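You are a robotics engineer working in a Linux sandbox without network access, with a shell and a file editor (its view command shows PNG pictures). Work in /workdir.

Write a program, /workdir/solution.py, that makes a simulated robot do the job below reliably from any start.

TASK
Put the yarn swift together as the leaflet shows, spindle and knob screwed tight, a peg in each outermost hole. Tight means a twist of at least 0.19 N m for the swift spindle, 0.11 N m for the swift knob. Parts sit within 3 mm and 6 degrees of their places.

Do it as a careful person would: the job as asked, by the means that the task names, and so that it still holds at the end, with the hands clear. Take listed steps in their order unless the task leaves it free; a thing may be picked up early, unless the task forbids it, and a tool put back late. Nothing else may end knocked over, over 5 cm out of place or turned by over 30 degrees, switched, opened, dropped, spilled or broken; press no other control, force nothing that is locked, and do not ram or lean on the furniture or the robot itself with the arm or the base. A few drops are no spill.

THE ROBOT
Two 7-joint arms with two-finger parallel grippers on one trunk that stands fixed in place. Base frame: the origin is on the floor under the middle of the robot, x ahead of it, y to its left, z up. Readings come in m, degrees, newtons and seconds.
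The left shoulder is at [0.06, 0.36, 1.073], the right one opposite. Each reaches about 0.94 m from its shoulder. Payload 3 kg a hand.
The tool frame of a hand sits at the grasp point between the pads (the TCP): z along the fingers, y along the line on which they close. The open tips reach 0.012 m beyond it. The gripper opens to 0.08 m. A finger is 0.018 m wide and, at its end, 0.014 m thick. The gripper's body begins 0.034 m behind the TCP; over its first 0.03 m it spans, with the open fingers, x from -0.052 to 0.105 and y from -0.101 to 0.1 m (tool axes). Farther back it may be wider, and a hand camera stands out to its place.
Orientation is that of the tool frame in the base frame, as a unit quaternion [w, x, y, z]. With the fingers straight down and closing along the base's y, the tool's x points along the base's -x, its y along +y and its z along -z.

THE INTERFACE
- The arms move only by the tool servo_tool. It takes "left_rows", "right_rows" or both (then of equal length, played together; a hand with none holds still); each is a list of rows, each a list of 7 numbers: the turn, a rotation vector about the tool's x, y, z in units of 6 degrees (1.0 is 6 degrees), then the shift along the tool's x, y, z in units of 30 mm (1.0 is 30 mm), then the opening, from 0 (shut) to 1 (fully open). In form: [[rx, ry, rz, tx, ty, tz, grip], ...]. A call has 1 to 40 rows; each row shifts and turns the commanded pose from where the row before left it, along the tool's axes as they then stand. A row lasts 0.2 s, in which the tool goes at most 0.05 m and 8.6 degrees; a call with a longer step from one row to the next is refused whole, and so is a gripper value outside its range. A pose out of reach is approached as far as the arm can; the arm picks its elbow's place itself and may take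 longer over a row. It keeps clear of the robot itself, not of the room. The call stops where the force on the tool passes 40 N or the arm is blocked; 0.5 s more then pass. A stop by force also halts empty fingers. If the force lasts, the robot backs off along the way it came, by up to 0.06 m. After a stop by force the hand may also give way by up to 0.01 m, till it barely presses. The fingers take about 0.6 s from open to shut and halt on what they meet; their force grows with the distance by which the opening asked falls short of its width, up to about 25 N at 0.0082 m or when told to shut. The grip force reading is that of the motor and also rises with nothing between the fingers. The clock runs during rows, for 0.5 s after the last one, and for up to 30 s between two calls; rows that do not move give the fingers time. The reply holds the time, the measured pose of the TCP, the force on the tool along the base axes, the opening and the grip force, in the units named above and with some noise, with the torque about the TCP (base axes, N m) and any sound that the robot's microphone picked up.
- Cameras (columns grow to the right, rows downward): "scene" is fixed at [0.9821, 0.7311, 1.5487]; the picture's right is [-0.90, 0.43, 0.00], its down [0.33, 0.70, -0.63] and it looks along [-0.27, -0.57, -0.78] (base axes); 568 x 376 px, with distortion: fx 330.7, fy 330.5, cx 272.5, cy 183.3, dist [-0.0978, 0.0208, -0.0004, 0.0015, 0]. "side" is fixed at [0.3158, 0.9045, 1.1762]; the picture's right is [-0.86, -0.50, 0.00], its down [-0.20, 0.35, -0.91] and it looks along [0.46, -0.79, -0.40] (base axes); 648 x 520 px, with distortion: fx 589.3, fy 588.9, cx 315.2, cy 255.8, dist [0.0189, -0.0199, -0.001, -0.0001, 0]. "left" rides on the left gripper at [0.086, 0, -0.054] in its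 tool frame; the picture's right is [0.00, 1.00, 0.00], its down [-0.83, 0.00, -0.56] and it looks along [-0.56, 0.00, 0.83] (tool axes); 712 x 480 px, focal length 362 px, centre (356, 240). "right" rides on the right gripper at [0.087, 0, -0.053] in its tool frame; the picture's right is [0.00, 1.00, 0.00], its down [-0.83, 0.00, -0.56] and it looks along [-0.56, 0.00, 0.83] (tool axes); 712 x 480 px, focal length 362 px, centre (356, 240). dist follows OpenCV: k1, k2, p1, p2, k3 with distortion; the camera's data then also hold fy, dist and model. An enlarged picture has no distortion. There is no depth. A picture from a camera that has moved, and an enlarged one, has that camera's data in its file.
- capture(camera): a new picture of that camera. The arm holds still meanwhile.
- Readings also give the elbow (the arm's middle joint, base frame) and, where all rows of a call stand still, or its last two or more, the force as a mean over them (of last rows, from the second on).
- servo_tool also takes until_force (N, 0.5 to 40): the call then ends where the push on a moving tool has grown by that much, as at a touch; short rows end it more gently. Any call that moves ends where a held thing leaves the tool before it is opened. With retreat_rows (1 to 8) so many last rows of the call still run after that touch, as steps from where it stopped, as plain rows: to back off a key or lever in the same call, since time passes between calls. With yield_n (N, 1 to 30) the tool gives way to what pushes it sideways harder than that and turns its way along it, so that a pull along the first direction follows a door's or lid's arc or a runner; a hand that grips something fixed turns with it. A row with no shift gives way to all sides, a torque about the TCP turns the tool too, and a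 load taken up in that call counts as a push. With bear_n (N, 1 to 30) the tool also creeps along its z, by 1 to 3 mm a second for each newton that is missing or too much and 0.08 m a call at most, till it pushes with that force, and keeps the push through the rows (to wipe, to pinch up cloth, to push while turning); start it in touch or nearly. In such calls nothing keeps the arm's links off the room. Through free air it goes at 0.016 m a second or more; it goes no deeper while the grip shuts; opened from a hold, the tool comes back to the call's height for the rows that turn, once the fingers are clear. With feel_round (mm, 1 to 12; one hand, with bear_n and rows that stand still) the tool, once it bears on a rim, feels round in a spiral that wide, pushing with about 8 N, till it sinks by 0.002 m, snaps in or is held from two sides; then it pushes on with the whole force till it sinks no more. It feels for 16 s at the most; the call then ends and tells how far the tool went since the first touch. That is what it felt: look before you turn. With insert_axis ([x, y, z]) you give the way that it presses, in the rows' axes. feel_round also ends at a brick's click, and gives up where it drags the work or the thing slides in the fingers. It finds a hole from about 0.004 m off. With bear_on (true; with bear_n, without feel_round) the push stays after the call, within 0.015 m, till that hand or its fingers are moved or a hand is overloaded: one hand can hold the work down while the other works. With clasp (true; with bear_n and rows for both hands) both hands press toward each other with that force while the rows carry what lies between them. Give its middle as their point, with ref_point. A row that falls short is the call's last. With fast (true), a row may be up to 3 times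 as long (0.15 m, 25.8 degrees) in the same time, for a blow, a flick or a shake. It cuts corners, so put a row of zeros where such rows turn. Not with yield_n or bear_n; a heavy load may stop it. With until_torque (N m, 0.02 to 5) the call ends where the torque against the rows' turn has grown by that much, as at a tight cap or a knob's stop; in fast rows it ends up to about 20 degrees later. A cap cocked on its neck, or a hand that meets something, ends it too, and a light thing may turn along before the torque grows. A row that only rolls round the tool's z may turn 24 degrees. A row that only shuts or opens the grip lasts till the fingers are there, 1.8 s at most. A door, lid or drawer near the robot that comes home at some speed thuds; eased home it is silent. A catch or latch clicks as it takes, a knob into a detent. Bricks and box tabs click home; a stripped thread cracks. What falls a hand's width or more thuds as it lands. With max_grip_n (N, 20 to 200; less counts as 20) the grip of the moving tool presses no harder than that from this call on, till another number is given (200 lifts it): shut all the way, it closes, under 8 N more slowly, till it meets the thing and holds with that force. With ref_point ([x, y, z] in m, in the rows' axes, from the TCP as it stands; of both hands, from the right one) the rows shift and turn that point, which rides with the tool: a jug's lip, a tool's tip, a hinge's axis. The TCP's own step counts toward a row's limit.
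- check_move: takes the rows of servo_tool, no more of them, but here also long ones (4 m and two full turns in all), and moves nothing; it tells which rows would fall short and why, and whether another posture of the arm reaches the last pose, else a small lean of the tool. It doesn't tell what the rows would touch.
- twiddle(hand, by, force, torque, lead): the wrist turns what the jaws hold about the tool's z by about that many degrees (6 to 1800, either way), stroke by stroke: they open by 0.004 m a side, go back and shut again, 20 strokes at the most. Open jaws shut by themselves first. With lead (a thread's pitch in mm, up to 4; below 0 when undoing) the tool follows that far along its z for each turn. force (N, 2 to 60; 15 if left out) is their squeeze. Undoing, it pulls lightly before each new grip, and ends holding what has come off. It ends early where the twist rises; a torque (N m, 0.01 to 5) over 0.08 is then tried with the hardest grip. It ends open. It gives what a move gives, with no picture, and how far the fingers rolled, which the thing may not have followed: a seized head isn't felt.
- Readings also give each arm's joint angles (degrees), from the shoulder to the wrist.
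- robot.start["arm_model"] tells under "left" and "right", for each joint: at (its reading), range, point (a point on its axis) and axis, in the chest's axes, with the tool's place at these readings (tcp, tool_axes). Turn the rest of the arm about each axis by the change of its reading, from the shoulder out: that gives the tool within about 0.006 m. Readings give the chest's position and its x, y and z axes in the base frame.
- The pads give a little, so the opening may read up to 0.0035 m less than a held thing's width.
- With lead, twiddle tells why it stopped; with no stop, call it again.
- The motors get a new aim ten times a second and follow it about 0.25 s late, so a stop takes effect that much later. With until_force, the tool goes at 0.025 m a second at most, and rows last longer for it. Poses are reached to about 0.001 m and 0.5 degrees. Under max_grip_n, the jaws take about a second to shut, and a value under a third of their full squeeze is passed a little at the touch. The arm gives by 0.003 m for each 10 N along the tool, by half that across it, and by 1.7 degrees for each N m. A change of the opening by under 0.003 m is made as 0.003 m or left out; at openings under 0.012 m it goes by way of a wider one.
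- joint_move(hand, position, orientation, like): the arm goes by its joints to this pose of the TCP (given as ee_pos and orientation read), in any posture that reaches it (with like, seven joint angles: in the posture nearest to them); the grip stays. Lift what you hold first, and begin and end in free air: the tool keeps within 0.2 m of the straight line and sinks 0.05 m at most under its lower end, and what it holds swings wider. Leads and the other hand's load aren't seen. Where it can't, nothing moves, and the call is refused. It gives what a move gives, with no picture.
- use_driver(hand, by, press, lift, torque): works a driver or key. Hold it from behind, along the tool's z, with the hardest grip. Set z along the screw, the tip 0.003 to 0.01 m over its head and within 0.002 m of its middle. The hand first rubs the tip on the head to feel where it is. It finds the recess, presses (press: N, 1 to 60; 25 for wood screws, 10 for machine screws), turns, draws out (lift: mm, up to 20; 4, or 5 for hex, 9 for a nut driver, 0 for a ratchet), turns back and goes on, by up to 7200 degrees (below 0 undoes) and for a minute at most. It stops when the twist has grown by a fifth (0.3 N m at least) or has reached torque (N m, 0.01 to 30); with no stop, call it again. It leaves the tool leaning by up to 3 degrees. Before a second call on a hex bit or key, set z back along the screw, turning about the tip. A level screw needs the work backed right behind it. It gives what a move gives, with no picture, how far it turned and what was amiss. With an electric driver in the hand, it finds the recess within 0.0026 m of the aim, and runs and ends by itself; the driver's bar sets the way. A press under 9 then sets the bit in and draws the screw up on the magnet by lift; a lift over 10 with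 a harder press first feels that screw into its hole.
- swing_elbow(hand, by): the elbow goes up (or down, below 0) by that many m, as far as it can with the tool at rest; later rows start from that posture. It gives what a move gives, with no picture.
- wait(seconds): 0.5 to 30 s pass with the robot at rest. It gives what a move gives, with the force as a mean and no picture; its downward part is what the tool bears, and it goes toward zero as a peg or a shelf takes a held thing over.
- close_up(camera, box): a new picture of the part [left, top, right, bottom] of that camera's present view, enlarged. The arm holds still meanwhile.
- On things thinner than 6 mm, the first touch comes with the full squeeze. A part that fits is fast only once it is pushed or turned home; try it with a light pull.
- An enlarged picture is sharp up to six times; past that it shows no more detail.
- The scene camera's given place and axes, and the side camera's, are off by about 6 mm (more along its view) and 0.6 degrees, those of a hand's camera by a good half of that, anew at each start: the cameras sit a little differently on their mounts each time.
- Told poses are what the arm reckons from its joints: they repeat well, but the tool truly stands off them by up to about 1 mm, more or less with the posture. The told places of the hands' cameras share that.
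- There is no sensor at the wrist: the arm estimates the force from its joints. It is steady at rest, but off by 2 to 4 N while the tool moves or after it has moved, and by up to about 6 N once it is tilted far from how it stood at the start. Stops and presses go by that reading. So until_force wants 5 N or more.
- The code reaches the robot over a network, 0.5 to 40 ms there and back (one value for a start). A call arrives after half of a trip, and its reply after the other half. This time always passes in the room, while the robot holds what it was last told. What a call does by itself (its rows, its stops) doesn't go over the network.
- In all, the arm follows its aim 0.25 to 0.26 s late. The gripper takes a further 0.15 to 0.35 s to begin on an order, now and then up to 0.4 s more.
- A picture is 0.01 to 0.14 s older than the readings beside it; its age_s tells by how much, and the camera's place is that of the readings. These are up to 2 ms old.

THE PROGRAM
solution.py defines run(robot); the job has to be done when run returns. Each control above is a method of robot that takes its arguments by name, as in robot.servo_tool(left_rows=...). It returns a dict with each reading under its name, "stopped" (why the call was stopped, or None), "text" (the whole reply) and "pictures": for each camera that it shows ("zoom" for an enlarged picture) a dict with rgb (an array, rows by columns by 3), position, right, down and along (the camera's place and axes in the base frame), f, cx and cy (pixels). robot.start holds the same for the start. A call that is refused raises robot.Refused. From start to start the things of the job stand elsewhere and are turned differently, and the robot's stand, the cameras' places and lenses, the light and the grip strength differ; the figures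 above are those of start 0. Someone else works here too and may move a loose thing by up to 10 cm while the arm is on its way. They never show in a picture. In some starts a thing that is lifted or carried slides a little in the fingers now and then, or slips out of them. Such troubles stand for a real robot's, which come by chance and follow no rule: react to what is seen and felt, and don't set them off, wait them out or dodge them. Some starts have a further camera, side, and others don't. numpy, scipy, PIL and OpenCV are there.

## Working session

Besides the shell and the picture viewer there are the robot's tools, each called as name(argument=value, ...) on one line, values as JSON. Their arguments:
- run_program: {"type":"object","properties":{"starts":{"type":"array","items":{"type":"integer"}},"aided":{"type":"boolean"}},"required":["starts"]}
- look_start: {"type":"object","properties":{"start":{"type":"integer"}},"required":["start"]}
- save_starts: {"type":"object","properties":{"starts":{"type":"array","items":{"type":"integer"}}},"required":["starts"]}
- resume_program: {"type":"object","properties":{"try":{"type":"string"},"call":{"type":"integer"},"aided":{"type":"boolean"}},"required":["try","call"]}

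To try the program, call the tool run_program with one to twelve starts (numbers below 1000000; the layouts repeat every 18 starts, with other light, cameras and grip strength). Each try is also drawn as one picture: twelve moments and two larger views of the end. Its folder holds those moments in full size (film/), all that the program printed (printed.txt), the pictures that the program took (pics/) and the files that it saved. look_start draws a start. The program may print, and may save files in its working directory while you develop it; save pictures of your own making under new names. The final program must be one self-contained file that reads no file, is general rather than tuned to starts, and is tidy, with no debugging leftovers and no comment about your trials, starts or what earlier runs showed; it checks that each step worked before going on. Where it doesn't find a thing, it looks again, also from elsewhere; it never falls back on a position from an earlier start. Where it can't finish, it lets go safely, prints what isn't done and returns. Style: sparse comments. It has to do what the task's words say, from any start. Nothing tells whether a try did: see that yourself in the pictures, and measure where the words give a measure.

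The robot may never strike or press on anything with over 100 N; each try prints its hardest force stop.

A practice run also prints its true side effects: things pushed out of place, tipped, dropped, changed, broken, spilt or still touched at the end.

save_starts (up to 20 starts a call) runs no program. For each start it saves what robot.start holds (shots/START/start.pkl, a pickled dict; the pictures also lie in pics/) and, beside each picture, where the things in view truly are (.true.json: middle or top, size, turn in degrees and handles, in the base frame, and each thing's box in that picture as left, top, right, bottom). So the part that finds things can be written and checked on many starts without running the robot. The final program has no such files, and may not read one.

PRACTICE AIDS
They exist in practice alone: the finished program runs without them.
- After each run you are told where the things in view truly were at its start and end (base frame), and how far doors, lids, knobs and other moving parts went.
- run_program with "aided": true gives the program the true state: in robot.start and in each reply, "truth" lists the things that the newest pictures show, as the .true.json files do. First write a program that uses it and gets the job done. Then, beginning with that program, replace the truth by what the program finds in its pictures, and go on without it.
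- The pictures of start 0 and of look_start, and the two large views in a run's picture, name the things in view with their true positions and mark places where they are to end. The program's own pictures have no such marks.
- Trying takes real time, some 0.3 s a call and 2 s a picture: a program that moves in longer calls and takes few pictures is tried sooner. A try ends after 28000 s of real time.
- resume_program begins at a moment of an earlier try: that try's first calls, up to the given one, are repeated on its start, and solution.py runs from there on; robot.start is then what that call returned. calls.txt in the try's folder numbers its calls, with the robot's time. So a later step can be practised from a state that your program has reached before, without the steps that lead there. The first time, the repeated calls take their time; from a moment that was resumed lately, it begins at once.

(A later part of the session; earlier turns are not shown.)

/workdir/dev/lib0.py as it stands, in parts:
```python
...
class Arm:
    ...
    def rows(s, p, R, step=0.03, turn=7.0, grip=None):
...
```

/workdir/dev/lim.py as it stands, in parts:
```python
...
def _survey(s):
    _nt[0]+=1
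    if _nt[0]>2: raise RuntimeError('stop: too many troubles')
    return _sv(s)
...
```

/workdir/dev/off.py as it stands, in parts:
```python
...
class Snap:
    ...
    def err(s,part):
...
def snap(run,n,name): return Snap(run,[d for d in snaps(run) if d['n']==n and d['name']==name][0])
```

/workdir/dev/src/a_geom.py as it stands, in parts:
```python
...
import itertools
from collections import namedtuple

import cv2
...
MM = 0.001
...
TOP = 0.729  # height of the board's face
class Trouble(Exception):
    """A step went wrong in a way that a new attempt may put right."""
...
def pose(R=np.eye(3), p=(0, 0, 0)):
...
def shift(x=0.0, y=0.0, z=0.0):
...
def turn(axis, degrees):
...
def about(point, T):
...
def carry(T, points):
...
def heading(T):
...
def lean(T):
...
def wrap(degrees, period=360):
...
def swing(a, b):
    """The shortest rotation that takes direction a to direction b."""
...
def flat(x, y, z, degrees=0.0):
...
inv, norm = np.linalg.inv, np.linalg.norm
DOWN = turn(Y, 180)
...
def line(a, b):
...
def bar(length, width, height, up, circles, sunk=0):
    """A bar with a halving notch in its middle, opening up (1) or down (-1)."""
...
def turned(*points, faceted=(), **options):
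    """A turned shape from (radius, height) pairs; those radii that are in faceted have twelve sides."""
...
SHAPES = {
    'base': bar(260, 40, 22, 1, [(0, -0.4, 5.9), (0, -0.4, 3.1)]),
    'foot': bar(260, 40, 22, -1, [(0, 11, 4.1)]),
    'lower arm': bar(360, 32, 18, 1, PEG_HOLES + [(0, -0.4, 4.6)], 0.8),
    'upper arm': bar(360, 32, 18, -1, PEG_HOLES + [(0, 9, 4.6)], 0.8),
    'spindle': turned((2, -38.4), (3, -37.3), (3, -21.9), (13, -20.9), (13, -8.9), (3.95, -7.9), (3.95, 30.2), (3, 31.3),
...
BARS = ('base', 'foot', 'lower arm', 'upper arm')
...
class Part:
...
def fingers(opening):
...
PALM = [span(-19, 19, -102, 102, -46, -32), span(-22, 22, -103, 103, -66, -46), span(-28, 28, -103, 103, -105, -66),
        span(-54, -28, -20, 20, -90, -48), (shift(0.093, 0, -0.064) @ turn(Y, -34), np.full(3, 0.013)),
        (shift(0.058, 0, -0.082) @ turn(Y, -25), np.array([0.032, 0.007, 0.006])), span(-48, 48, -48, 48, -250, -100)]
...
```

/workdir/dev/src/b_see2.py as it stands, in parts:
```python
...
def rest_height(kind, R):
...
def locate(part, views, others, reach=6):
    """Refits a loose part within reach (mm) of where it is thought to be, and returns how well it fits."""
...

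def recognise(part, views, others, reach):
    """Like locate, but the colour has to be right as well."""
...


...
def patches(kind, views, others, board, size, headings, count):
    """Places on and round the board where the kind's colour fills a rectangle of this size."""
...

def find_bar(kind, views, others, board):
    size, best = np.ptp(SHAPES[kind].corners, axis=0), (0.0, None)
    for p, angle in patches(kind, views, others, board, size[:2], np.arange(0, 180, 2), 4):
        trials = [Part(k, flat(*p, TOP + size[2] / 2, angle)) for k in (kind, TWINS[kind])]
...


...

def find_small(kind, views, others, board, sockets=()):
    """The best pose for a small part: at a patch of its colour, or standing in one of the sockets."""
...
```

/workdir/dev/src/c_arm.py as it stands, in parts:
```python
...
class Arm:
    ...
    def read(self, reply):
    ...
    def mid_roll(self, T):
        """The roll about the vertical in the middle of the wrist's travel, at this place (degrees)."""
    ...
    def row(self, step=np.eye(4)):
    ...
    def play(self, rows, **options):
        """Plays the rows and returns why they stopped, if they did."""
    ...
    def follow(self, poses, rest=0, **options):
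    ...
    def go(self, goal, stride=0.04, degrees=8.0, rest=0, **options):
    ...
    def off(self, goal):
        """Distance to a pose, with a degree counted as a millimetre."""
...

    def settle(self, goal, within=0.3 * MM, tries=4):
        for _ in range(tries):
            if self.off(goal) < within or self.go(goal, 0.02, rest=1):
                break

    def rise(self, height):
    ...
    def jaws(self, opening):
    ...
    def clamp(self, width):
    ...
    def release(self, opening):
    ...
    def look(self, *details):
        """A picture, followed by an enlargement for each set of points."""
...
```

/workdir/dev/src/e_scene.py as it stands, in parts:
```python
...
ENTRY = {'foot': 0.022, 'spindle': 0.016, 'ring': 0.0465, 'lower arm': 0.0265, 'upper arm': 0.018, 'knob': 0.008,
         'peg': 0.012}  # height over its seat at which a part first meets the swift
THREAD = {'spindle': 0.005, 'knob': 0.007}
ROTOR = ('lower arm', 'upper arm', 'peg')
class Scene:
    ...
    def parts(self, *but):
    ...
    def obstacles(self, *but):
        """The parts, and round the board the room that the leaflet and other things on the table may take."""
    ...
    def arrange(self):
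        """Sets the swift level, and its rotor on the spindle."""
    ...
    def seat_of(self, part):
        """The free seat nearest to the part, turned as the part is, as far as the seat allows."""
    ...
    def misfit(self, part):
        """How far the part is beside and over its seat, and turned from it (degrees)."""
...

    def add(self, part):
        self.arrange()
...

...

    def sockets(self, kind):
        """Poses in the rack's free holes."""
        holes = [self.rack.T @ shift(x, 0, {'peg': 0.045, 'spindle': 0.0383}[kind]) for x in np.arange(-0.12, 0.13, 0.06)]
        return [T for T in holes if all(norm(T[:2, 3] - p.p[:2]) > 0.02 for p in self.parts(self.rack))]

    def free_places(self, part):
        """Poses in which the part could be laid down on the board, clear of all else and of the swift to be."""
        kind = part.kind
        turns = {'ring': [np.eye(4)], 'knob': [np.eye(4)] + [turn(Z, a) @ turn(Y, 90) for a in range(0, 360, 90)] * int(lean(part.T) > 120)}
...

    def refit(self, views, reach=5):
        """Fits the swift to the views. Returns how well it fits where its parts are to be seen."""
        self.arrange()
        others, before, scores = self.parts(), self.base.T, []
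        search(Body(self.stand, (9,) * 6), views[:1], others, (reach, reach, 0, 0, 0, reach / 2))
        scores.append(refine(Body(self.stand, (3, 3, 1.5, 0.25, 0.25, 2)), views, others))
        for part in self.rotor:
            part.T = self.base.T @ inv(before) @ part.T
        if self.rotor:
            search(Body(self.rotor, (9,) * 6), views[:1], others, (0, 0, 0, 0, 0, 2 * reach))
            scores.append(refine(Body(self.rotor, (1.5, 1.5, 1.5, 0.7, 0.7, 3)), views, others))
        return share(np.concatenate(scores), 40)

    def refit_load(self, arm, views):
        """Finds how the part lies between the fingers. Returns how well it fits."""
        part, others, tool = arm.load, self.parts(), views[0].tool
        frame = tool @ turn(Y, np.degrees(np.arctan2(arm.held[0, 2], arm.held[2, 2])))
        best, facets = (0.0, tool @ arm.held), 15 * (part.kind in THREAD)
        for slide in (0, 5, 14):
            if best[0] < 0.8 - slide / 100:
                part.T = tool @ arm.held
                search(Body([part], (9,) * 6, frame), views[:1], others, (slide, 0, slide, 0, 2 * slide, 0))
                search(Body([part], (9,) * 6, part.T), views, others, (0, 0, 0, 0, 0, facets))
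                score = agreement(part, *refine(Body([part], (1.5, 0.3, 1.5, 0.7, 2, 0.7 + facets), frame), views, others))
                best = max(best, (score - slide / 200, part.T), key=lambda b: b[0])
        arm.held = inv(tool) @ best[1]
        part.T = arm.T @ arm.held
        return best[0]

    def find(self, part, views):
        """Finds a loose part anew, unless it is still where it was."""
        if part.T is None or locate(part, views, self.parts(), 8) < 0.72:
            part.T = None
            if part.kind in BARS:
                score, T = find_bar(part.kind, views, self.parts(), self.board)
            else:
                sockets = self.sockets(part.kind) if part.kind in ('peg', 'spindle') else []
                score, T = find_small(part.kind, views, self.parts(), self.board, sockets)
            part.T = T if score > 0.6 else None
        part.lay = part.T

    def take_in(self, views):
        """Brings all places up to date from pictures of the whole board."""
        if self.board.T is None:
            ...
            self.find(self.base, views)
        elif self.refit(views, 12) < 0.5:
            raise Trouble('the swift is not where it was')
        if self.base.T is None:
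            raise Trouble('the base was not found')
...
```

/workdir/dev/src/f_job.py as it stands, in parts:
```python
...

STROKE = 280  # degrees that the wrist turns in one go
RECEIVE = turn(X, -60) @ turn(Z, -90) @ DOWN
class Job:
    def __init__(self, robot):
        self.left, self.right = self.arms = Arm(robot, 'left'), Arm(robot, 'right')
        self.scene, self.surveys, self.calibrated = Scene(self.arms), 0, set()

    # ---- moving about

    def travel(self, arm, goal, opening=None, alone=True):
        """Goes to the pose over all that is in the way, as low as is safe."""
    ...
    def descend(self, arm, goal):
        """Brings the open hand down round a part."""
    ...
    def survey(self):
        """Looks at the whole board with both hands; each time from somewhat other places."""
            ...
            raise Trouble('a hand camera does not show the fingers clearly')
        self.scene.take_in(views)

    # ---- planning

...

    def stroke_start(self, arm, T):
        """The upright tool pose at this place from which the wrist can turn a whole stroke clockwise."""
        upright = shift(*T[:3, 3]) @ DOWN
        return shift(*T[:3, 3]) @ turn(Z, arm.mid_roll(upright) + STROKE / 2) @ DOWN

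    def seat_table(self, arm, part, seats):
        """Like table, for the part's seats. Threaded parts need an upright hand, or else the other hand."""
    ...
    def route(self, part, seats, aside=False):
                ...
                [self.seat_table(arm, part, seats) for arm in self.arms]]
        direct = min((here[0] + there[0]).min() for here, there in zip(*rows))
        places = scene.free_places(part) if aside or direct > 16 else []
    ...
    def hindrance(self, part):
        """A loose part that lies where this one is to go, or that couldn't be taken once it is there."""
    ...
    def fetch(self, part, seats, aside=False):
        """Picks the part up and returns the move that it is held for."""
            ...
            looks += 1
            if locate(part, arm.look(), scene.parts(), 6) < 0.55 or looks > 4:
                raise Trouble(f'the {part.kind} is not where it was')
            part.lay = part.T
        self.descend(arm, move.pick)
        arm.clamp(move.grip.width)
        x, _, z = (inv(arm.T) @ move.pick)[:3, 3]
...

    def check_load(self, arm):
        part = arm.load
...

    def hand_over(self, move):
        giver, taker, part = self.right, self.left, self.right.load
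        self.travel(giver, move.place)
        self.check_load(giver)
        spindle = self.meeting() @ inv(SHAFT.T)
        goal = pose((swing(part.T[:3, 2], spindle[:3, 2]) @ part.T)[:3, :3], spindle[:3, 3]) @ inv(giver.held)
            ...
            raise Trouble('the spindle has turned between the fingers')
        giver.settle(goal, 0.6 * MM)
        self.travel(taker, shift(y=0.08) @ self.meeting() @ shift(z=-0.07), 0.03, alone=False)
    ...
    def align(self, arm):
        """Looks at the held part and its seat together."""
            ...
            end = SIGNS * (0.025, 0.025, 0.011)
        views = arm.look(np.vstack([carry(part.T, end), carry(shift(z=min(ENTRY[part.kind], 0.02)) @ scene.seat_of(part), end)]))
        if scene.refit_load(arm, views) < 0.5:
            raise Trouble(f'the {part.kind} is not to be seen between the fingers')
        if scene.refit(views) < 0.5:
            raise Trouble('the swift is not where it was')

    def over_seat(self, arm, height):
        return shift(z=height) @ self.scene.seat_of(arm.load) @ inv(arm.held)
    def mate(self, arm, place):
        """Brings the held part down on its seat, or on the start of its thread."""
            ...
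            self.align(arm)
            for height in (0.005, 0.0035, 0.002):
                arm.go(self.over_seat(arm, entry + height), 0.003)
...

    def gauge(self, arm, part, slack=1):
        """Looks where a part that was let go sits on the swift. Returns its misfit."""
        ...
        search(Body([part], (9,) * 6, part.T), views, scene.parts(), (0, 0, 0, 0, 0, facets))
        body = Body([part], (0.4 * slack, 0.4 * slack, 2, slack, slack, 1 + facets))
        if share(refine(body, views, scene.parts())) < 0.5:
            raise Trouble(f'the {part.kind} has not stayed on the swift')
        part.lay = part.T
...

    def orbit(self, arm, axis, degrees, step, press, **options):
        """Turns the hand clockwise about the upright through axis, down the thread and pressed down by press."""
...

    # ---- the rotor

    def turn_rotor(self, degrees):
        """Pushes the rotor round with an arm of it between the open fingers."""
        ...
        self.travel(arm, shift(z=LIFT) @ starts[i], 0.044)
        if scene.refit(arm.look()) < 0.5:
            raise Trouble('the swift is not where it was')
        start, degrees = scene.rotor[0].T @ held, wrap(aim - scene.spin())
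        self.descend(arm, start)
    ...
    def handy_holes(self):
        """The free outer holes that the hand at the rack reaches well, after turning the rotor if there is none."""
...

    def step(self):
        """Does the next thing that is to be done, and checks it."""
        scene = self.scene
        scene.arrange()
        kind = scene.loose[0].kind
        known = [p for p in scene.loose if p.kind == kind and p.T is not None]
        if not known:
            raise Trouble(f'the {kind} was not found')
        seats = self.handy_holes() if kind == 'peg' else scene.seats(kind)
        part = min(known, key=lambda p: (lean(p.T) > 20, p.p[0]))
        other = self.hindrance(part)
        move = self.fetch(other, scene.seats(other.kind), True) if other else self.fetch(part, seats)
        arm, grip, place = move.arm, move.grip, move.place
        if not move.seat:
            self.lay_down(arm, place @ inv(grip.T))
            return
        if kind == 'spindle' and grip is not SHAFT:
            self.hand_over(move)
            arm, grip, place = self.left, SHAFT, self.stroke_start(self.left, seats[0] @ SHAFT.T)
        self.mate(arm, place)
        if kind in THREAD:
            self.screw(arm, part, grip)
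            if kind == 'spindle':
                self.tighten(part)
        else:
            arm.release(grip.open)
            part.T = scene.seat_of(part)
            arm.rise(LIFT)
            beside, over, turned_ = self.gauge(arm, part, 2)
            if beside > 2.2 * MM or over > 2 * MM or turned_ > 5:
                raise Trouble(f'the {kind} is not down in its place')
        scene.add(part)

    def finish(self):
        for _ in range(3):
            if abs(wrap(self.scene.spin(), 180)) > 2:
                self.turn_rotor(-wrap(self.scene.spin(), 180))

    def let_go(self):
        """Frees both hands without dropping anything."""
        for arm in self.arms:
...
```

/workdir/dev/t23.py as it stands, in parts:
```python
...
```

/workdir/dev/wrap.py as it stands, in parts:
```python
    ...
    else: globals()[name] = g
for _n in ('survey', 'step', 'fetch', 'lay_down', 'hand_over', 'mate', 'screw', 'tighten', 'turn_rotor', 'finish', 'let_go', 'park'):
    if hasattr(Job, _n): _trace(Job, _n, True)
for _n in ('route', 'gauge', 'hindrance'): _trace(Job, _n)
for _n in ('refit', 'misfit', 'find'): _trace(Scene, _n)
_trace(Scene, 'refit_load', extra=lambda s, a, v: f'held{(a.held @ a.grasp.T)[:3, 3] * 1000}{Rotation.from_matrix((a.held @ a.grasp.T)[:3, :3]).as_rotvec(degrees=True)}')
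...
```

```bash
cd /workdir; cat > dev/ed.py <<'EOF'
def sub(p,*pairs):
    p='/workdir/dev/src/'+p; s=open(p).read()
    for a,b in pairs:
        assert s.count(a)==1,(p,a[:80],s.count(a))
        s=s.replace(a,b)
    open(p,'w').write(s)
def between(p,a,b=None):
    s=open('/workdir/dev/src/'+p).read(); i=s.index(a); return s[i:s.index(b,i)] if b else s[i:]
EOF
python3 - <<'EOF'
exec(open('dev/ed.py').read())
sub('b_see2.py',('''def recognise(''','''def relocate(part, views, others):
    """Like locate; a bar that fits less than well is also tried further along its line."""
    start = part.T
    best = locate(part, views, others), part.T
    for slide in np.arange(-0.1, 0.101, 0.01) if part.kind in BARS and 0.2 < best[0] < 0.82 else ():
        part.T = start @ shift(slide)
        best = max(best, (locate(part, views, others) - 0.05, part.T), key=lambda b: b[0])
    part.T = best[1]
    return best[0]


def recognise('''))
sub('c_arm.py',('''    def settle(self, goal, within=0.3 * MM, tries=4):
        for _ in range(tries):
''','''    def settle(self, goal, within=0.6 * MM):
        for _ in range(3):
'''))
sub('e_scene.py',
("THREAD = {'spindle': 0.005, 'knob': 0.007}","THREAD = {'spindle': 0.0045, 'knob': 0.007}"),
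(between('e_scene.py','    def sockets(','    def free_places'),'''    def sockets(self, kind):
        """Poses in the rack's free holes."""
        if kind not in ('peg', 'spindle'):
            return []
        holes = [self.rack.T @ shift(x, 0, {'peg': 0.045, 'spindle': 0.0384}[kind]) for x in np.arange(-0.12, 0.13, 0.06)]
        return [T for T in holes if all(norm(T[:2, 3] - p.p[:2]) > 0.02 or p.p[2] > T[2, 3] + 0.02 for p in self.parts(self.rack))]

'''),
(between('e_scene.py','    def refit(self','    def refit_load'),'''    def refit(self, views, reach=5):
        """Fits the swift to the views. Returns how well it fits where its parts are to be seen."""
        self.arrange()
        others, before = self.parts(), self.base.T
        search(Body(self.stand, (9,) * 6), views[:1], others, (reach, reach, 0, 0, 0, reach / 2))
        hits = [refine(Body(self.stand, (3, 3, 1.5, 0.25, 0.25, 2)), views, others)[1]]
        if len(self.stand) > 1:  # the foot has play in its notch
            groups = self.stand[1:2], self.stand[:1] + self.stand[2:]
            hits = [fit(Body(group, (0.3, 0.3, 0.05, 0.02, 0.02, 0.2)), views, others, (4, 3))[1] for group in groups]
        for part in self.rotor:
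            part.T = self.base.T @ inv(before) @ part.T
        if self.rotor:
            search(Body(self.rotor, (9,) * 6), views[:1], others, (0, 0, 0, 0, 0, 2 * reach))
            hits.append(refine(Body(self.rotor, (1.5, 1.5, 1.5, 0.7, 0.7, 3)), views, others)[1])
        return share(np.concatenate(hits), 40)

    def track(self, views, reach=5):
        before = [part.T for part in self.stand + self.rotor]
        if self.refit(views, reach) < 0.5:
            for part, T in zip(self.stand + self.rotor, before):
                part.T = T
            raise Trouble('the swift is not where it was')

    def find_swift(self, views):
        """Finds the swift as far as it is built: where it was, or else wherever there is a walnut bar."""
        group, before, best = self.stand + self.rotor, self.base.T, (0.0, None)
        shape = [inv(before) @ part.T for part in group]
        spots = patches('base', views, self.loose, self.board, (0.26, 0.04), np.arange(0, 180, 2), 2)
        starts = [before] + [flat(*p, before[2, 3], heading(before) + wrap(a - heading(before), 90)) for p, a in spots]
        for start, spin in itertools.product(starts, (0, 45, -45, 90) if self.rotor else (0,)):
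            if best[0] < 0.75:
                for part, T in zip(group, shape):
                    part.T = start @ turn(Z, spin * (part in self.rotor)) @ T
                self.refit(views, 20)
                best = max(best, (self.refit(views), [part.T for part in group]), key=lambda b: b[0])
        for part, T in zip(group, best[1] if best[0] > 0.55 else before @ np.array(shape)):
            part.T = T
        if best[0] <= 0.55:
            raise Trouble('the swift was not found')

'''),
("            if best[0] < 0.8 - slide / 100:","            if best[0] < 0.85:"),
(between('e_scene.py','    def find(self','    def take_in'),'''    def find(self, part, views):
        """Finds a loose part anew, unless it is still where it was."""
        if part.T is None or recognise(part, views, self.parts(), 8) < 0.78:
            part.T, seats = None, []
            if self.loose and part.kind == self.loose[0].kind:
                seats = [seat @ shift(z=THREAD.get(part.kind, 0) / 2) for seat in self.seats(part.kind)]
            if part.kind in BARS:
                score, T = find_bar(part.kind, views, self.parts(), self.board, seats)
            else:
                score, T = find_small(part.kind, views, self.parts(), self.board, self.sockets(part.kind) + seats)
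            part.T = T if score > 0.6 else None
        part.lay = part.T

'''),
('''        elif self.refit(views, 12) < 0.5:
            raise Trouble('the swift is not where it was')
''','''        else:
            self.find_swift(views)
'''),
("            if self.loose and part.kind == self.loose[0].kind:","            if part.kind == self.loose[0].kind and part is not self.base:"),
)
sub('b_see2.py',('''def find_bar(kind, views, others, board):
    size, best = np.ptp(SHAPES[kind].corners, axis=0), (0.0, None)
''','''def find_bar(kind, views, others, board, seats):
    """The best pose for a bar: on a seat, or flat where its colour is and its notch shows the right way up."""
    size, best = np.ptp(SHAPES[kind].corners, axis=0), (0.0, None)
    for trial in [Part(kind, seat) for seat in seats]:
        best = recognise(trial, views, others, 8), trial.T
'''),("def find_small(kind, views, others, board, sockets=()):","def find_small(kind, views, others, board, sockets):"))

sub('f_job.py',
("STROKE = 280  # degrees that the wrist turns in one go","STROKE = 255  # degrees that the wrist turns in one go: an odd number of half facets"),
("        self.scene, self.surveys, self.calibrated = Scene(self.arms), 0, set()\n","        self.scene, self.surveys, self.calibrated = Scene(self.arms), 0, set()\n        self.tried, self.doubts = None, Counter()  # the last arm and grip, and how often each has failed\n"),
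(between('f_job.py','    def stroke_start','    def seat_table'),'''    def stroke_start(self, arm, T):
        """The upright pose at T's place, with the pads on T's facets, from which the wrist can turn a whole stroke."""
        roll = arm.mid_roll(shift(*T[:3, 3]) @ DOWN) + STROKE / 2
        return shift(*T[:3, 3]) @ turn(Z, roll + wrap(heading(T) - roll, 30)) @ DOWN

'''),
("        direct = min(","        for arm, (cost, _) in zip(self.arms, rows[0]):\n            cost += [1.5 * self.doubts[arm, grip] for grip in grips]\n        direct = min("),
("            if locate(part, arm.look(), scene.parts(), 6) < 0.55 or looks > 4:","            if relocate(part, arm.look(), scene.parts()) < 0.55 or looks > 4:"),
("        self.descend(arm, move.pick)\n","        self.tried = arm, move.grip\n        self.descend(arm, move.pick)\n"),
(between('f_job.py','    def check_load','    def hand_over'),'''    def check_load(self, arm, views):
        if self.scene.refit_load(arm, views) < 0.5:
            raise Trouble(f'the {arm.load.kind} is not to be seen between the fingers')

    def lay_down(self, arm, place):
        """Lays the held part down in this pose."""
        part = arm.load
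        self.travel(arm, shift(z=0.03) @ place @ inv(arm.held))
        self.scene.refit_load(arm, arm.look())
        if part.kind not in BARS:
            place = pose((swing(part.T[:3, 2], place[:3, 2]) @ part.T)[:3, :3], place[:3, 3])
        goal = place @ inv(arm.held)
        goal[2, 3] += max(-0.5 * MM, TOP - lowest(goal[None], fingers(arm.grasp.open) + PALM)[0])
        arm.go(shift(z=0.014) @ goal, 0.01)
        arm.go(goal, 0.002, until_force=6)
        arm.release(arm.grasp.open)
        part.T = part.lay = place
        arm.rise(LIFT)

    def put_back(self, arm):
        """Lays the held part down where it came from, or on the best free place; failing that, as it is held."""
        scene, part = self.scene, arm.load
        free = scene.free_places(part)
        places = np.vstack([alike(part.kind, T) for T in [part.lay] + scene.sockets(part.kind) + free])
        cost = costs(arm, places @ inv(arm.held), arm.grasp.open, scene.obstacles(part)) + 5 * norm(places[:, :3, 3] - part.lay[:3, 3], axis=1)
        as_held = pose(part.T[:3, :3], [*(free + [part.lay])[0][:2, 3], rest_height(part.kind, part.T)])
        self.lay_down(arm, places[cost.argmin()] if np.isfinite(cost.min()) else as_held)

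'''),
("        self.check_load(giver)\n","        self.check_load(giver, giver.look(carry(part.T, part.shape.corners)))\n"),
("giver.settle(goal, 0.6 * MM)","giver.settle(goal)"),
(between('f_job.py','        views = arm.look(np.vstack','    def over_seat'),'''        detail = np.vstack([carry(part.T, end), carry(shift(z=min(ENTRY[part.kind], 0.02)) @ scene.seat_of(part), end)])
        views = arm.look() if part.kind == 'foot' else arm.look(detail)
        self.check_load(arm, views)
        scene.track(views)

'''),
(between('f_job.py','            for height in (0.005, 0.0035, 0.002):','    def gauge'),'''            arm.go(self.over_seat(arm, entry + 0.004), 0.003)
            arm.go(self.over_seat(arm, entry + 0.002), 0.003)
            goal = self.over_seat(arm, end - (0.0015 if end else 0.0005))
            for _ in range(3):
                stopped, left = arm.go(goal, 0.0015, until_force=6), arm.T[2, 3] - goal[2, 3]
                if not stopped or left < (4.5 if end else 2.5) * MM or not attempt and left > entry - end - 3 * MM:
                    break
                arm.play([arm.row()] * 2, bear_n=8, feel_round=2 + attempt // 2)
                goal = shift(*arm.T[:2, 3] - goal[:2, 3]) @ goal
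            self.align(arm)
            if scene.seated(part, end + MM):
                return
            arm.rise(entry + 0.02 - scene.misfit(part)[1])
        raise Trouble(f'the {part.kind} does not go into its place')

'''),
('''        if scene.refit(views) < 0.5:
            raise Trouble('the swift is not where it was')
        part.T = scene.seat_of''','''        scene.track(views, reach)
        part.T = scene.seat_of'''),
("def gauge(self, arm, part, slack=1):","def gauge(self, arm, part, reach=5):"),
('''        body = Body([part], (0.4 * slack, 0.4 * slack, 2, slack, slack, 1 + facets))
        if share(refine(body, views, scene.parts())) < 0.5:
''','''        if share(refine(Body([part], (0.8, 0.8, 2, 2, 2, 1 + facets)), views, scene.parts())[1]) < 0.5:
'''),
(between('f_job.py','    def orbit','    # ---- the rotor'),'''    def twist_on(self, arm, part, axis, degrees, step, press, **options):
        """Turns the hand clockwise about the upright through axis, pressed down by press. Returns how far it turned."""
        arm.follow([shift(z=-press * k) @ arm.T for k in (0.5, 1, 1)])
        start, angles = arm.T, np.linspace(0, degrees, int(np.ceil(degrees / step)) + 1)[1:]
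        arm.follow([shift(z=-a / 360 * MM) @ about(axis, turn(Z, -a)) @ start for a in angles], **options)
        return (heading(start @ inv(arm.T)) + 30) % 360 - 30

    def facet(self, part):
        return heading(inv(self.scene.base.T) @ part.T)

    def screw(self, arm, part, grip):
        """Screws the part down, stroke by stroke, till it is on its seat and no longer follows the hand."""
        scene, stuck = self.scene, 0
        limit = {'until_torque': 0.3} if part.kind == 'knob' else {}
        for _ in range(20):
            axis, before = part.p, self.facet(part)
            if not arm.load:
                arm.settle(self.stroke_start(arm, part.T @ grip.T))
                arm.clamp(grip.width)
                axis = arm.T[:3, 3] + arm.T[:3, 0] * ((part.p - arm.T[:3, 3]) @ arm.T[:3, 0])
            turned_ = self.twist_on(arm, part, axis, STROKE, 8, 2 * MM, **limit)
            arm.release(grip.open)
            part.T = shift(z=-turned_ / 720 * MM) @ about(part.p, turn(Z, -turned_)) @ part.T
            goal = self.stroke_start(arm, part.T @ grip.T)
            arm.go(shift(*goal[:3, 3]) @ turn(Z, arm.angles(arm.T)[0]) @ DOWN)
            arm.roll(arm.angles(goal)[0] - arm.angles(arm.T)[0])
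            height = self.gauge(arm, part)[1]
            stuck = stuck + 1 if abs(wrap(self.facet(part) - before + turned_, 30)) > 5 or turned_ < 25 else 0
            if height < MM and stuck > len(limit):
                arm.rise(LIFT)
                return
            if stuck > 3:
                break
        raise Trouble(f'the {part.kind} does not go down its thread')

    def tighten(self, part):
        """The smooth shaft slips too soon: holds the base down by the collar and turns that till the fingers slip."""
        scene, press = self.scene, 5 * MM
        for _ in range(10):
            seat = scene.seat_of(part)
            starts = np.array([seat @ turn(Z, a) @ COLLAR_GRIP.T for a in range(0, 360, 30)])
            cost = [sum(costs(arm, about(part.p, turn(Z, -a)) @ starts, COLLAR_GRIP.open, scene.obstacles(part))
                        for a in (0, 22, 45)) for arm in self.arms]
            side, i = np.unravel_index(np.argmin(cost), np.shape(cost))
            if np.isinf(cost[side][i]):
                raise Trouble('the collar is out of reach')
            arm = self.arms[side]
            self.travel(arm, shift(z=LIFT) @ starts[i], COLLAR_GRIP.open)
            self.gauge(arm, part)
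            facet, base = self.facet(part), heading(scene.base.T)
            start = flat(*scene.seat_of(part)[:3, 3], wrap(heading(part.T) - heading(seat), 30)) @ shift(*-seat[:3, 3]) @ starts[i]
            self.descend(arm, start)
            arm.clamp(COLLAR_GRIP.width)
            turned_ = self.twist_on(arm, part, part.p, 45, 3, press)
            arm.release(COLLAR_GRIP.open)
            arm.rise(LIFT)
            height = self.gauge(arm, part, 25)[1]
            if abs(wrap(heading(scene.base.T) - base)) > 8:
                press = min(press + 2 * MM, 9 * MM)
            elif height < MM and turned_ > 35 and abs(wrap(self.facet(part) - facet, 30)) < 6:
                return
        raise Trouble('the spindle does not get tight')

'''),
('''        if scene.refit(arm.look()) < 0.5:
            raise Trouble('the swift is not where it was')
        start,''','''        scene.track(arm.look())
        start,'''),
('''        if scene.refit(arm.look()) < 0.5:
            raise Trouble('the swift is not where it was')
        scene.arrange()''','''        scene.track(arm.look())
        scene.arrange()'''),
(between('f_job.py','    def step(self)'),'''    def step(self):
        """Does the next thing that is to be done, and checks it."""
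        scene = self.scene
        scene.arrange()
        kind = scene.loose[0].kind
        known = [p for p in scene.loose if p.kind == kind and p.T is not None]
        if not known:
            raise Trouble(f'the {kind} was not found')
        part = min(known, key=lambda p: (not scene.seated(p), lean(p.T) > 20, p.p[0]))
        if scene.seated(part, THREAD.get(kind, 0)):
            arm, grip = self.left, GRIPS[kind][0]
            if kind in THREAD:
                self.travel(arm, shift(z=LIFT) @ self.stroke_start(arm, part.T @ grip.T), grip.open)
                self.gauge(arm, part)
                self.descend(arm, self.stroke_start(arm, part.T @ grip.T))
        else:
            seats, other = self.handy_holes() if kind == 'peg' else scene.seats(kind), self.hindrance(part)
            move = self.fetch(other, scene.seats(other.kind), True) if other else self.fetch(part, seats)
            arm, grip, place = move.arm, move.grip, move.place
            if not move.seat:
                self.lay_down(arm, place @ inv(grip.T))
                return
            if kind == 'spindle' and grip is not SHAFT:
                self.hand_over(move)
                arm, grip, place = self.left, SHAFT, self.stroke_start(self.left, seats[0] @ SHAFT.T)
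            self.mate(arm, place)
            if kind not in THREAD:
                arm.release(grip.open)
                part.T = scene.seat_of(part)
                arm.rise(LIFT)
                self.gauge(arm, part)
                if not scene.seated(part):
                    raise Trouble(f'the {kind} is not down in its place')
        if kind in THREAD:
            self.screw(arm, part, grip)
        if kind == 'spindle':
            self.tighten(part)
        scene.add(part)
        self.tried = None

    def finish(self):
        """Turns the rotor in line with the feet, as the leaflet shows it, and looks whether all pegs still stand."""
        scene = self.scene
        for _ in range(4):
            if abs(wrap(scene.spin(), 180)) > 2:
                self.turn_rotor(-wrap(scene.spin(), 180))
        views = self.survey()
        for peg in scene.rotor[2:]:
            if recognise(Part('peg', peg.T), views, scene.parts(peg), 3) < 0.4:
                scene.rotor.remove(peg)
                scene.loose.append(peg)
        if scene.loose or abs(wrap(scene.spin(), 180)) > 4:
            raise Trouble('the swift is not as the leaflet shows it')

    def let_go(self):
        """Frees both hands without dropping anything."""
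        for arm in self.arms:
            if arm.load:
                self.put_back(arm)
            elif arm.T[2, 3] < TOP + 0.2:
                arm.jaws(min(0.08, arm.opening + 0.012))
                arm.rise(LIFT)

    def park(self):
        for arm in self.arms:
            self.travel(arm, arm.rest, alone=False)


def run(robot):
    job, failures, lost, done = Job(robot), Counter(), True, False
    while not done and failures[len(job.scene.loose)] < 8:
        try:
            if lost:
                job.let_go()
                job.survey()
                lost = False
            if job.scene.loose:
                job.step()
            else:
                job.finish()
                done = True
        except (Trouble, robot.Refused) as trouble:
            print(f'Trying again: {trouble}.')
            failures[len(job.scene.loose)] += 1
            job.doubts[job.tried] += 1
            lost = True
    for action in (job.let_go, job.park):
        with suppress(Trouble, robot.Refused):
            action()
    if not done:
        print('Not done:', ', '.join(part.kind for part in job.scene.loose) or 'turning the rotor in line with the feet')
'''),
("        self.scene.take_in(views)\n","        self.scene.take_in(views)\n        return views\n"),
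)
sub('a_geom.py',("from collections import namedtuple\n","from collections import Counter, namedtuple\nfrom contextlib import suppress\n"))
sub('e_scene.py',('''    def add(self''','''    def seated(self, part, height=0.0):
        """Whether the part is on its seat, or at most that high over it."""
        beside, over, turned_ = self.misfit(part)
        return beside < 2.2 * MM and -3 * MM < over < height + 2 * MM and turned_ < (3 if part.kind in BARS else 6)

    def add(self'''))
EOF
sed -i "s/for _n in ('survey', 'step', 'fetch', 'lay_down',/for _n in ('survey', 'step', 'fetch', 'lay_down', 'put_back',/; s/for _n in ('route', 'gauge', 'hindrance')/for _n in ('route', 'gauge', 'hindrance', 'twist_on')/; s/for _n in ('refit', 'misfit', 'find')/for _n in ('refit', 'find')/" dev/wrap.py
sed -i "s/>2: raise/>4: raise/" dev/lim.py
sh dev/build.sh dev/lim.py; python3 -m pyflakes solution.py 2>/dev/null | head; python3 dev/t10.py 0 9 | cut -c1-250; python3 dev/t23.py 024_start7 | head -3; python3 - <<'EOF'
exec(open('dev/off.py').read())
import time
for run,n in (('024_start7',262),('024_start0',18)):
    s=snap(run,n,'take_in'); t=time.time(); s.scene.take_in(s.views); print([(p.kind,s.err(p).round(1).tolist()) for p in s.scene.parts()][1:6],time.time()-t)
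s=snap('024_start7',262,'take_in')
for p in s.scene.stand+s.scene.rotor: p.T=shift(0.06,-0.05)@about(s.scene.base.p,turn(Z,20 if p in s.scene.stand else 0))@p.T if p is not s.scene.base else p.T
s.scene.base.T=shift(0.06,-0.05)@about(s.scene.base.p,turn(Z,20))@s.scene.base.T
t=time.time(); s.scene.take_in(s.views); print(s.scene.base.p,heading(s.scene.base.T),s.scene.spin(),time.time()-t)
EOF
```

```text
0:  | foo R c5.9 x-90 t-25 r0>0 | spindle IMPOSSIBLE | rin L c4.3 x-0 t0 r-0>0 | low L c2.6 x-36 t0 r-0>-90 | upp L c3.6 x50 t0 r-0>0 | kno L c15.4 x-1 t-12 r-0 ASIDE[0.6  0.32] | kno L c1.3 x-0 t0 r-0>60 | peg R c2.0 x0 t0 r0>0 | peg R c2.1 x0 t0 r0
9:  | foo R c5.9 x-90 t-25 r0>0 | spindle IMPOSSIBLE | rin L c4.3 x-0 t0 r0>0 | low L c3.9 x-36 t0 r3>-90 | upp L c3.6 x50 t0 r0>0 | kno L c1.4 x-0 t0 r0>60 | peg R c2.0 x0 t0 r0>0 | peg R c2.1 x0 t0 r0>0 SPIN | peg R c2.1 x0 t0 r-0>0 SPIN | peg R c3
start7 22 locate foot [0.92 0.28 0.4 ]
start7 31 refit_load foot [0.87 0.37 0.25]
start7 36 refit_load foot [0.86 0.39 0.26]
[('base', [1.0, 0.5, 0.0]), ('foot', [1.0, 0.5, 0.0]), ('spindle', [1.0, 0.5, 0.3]), ('ring', [1.0, -0.5, 0.0]), ('lower arm', [0.0, 0.5, 0.0])] 3.541024684906006
[('base', [nan, nan, nan]), ('foot', [0.1, -1.3, 0.0]), ('spindle', [0.3, -1.1, -0.4]), ('ring', [0.3, -0.5, 1.2]), ('lower arm', [0.6, -1.1, 0.7])] 13.953997373580933
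[0.753 0.169 0.74 ] 88.18160132205786 -178.6145867699404 5.98655104637146
```

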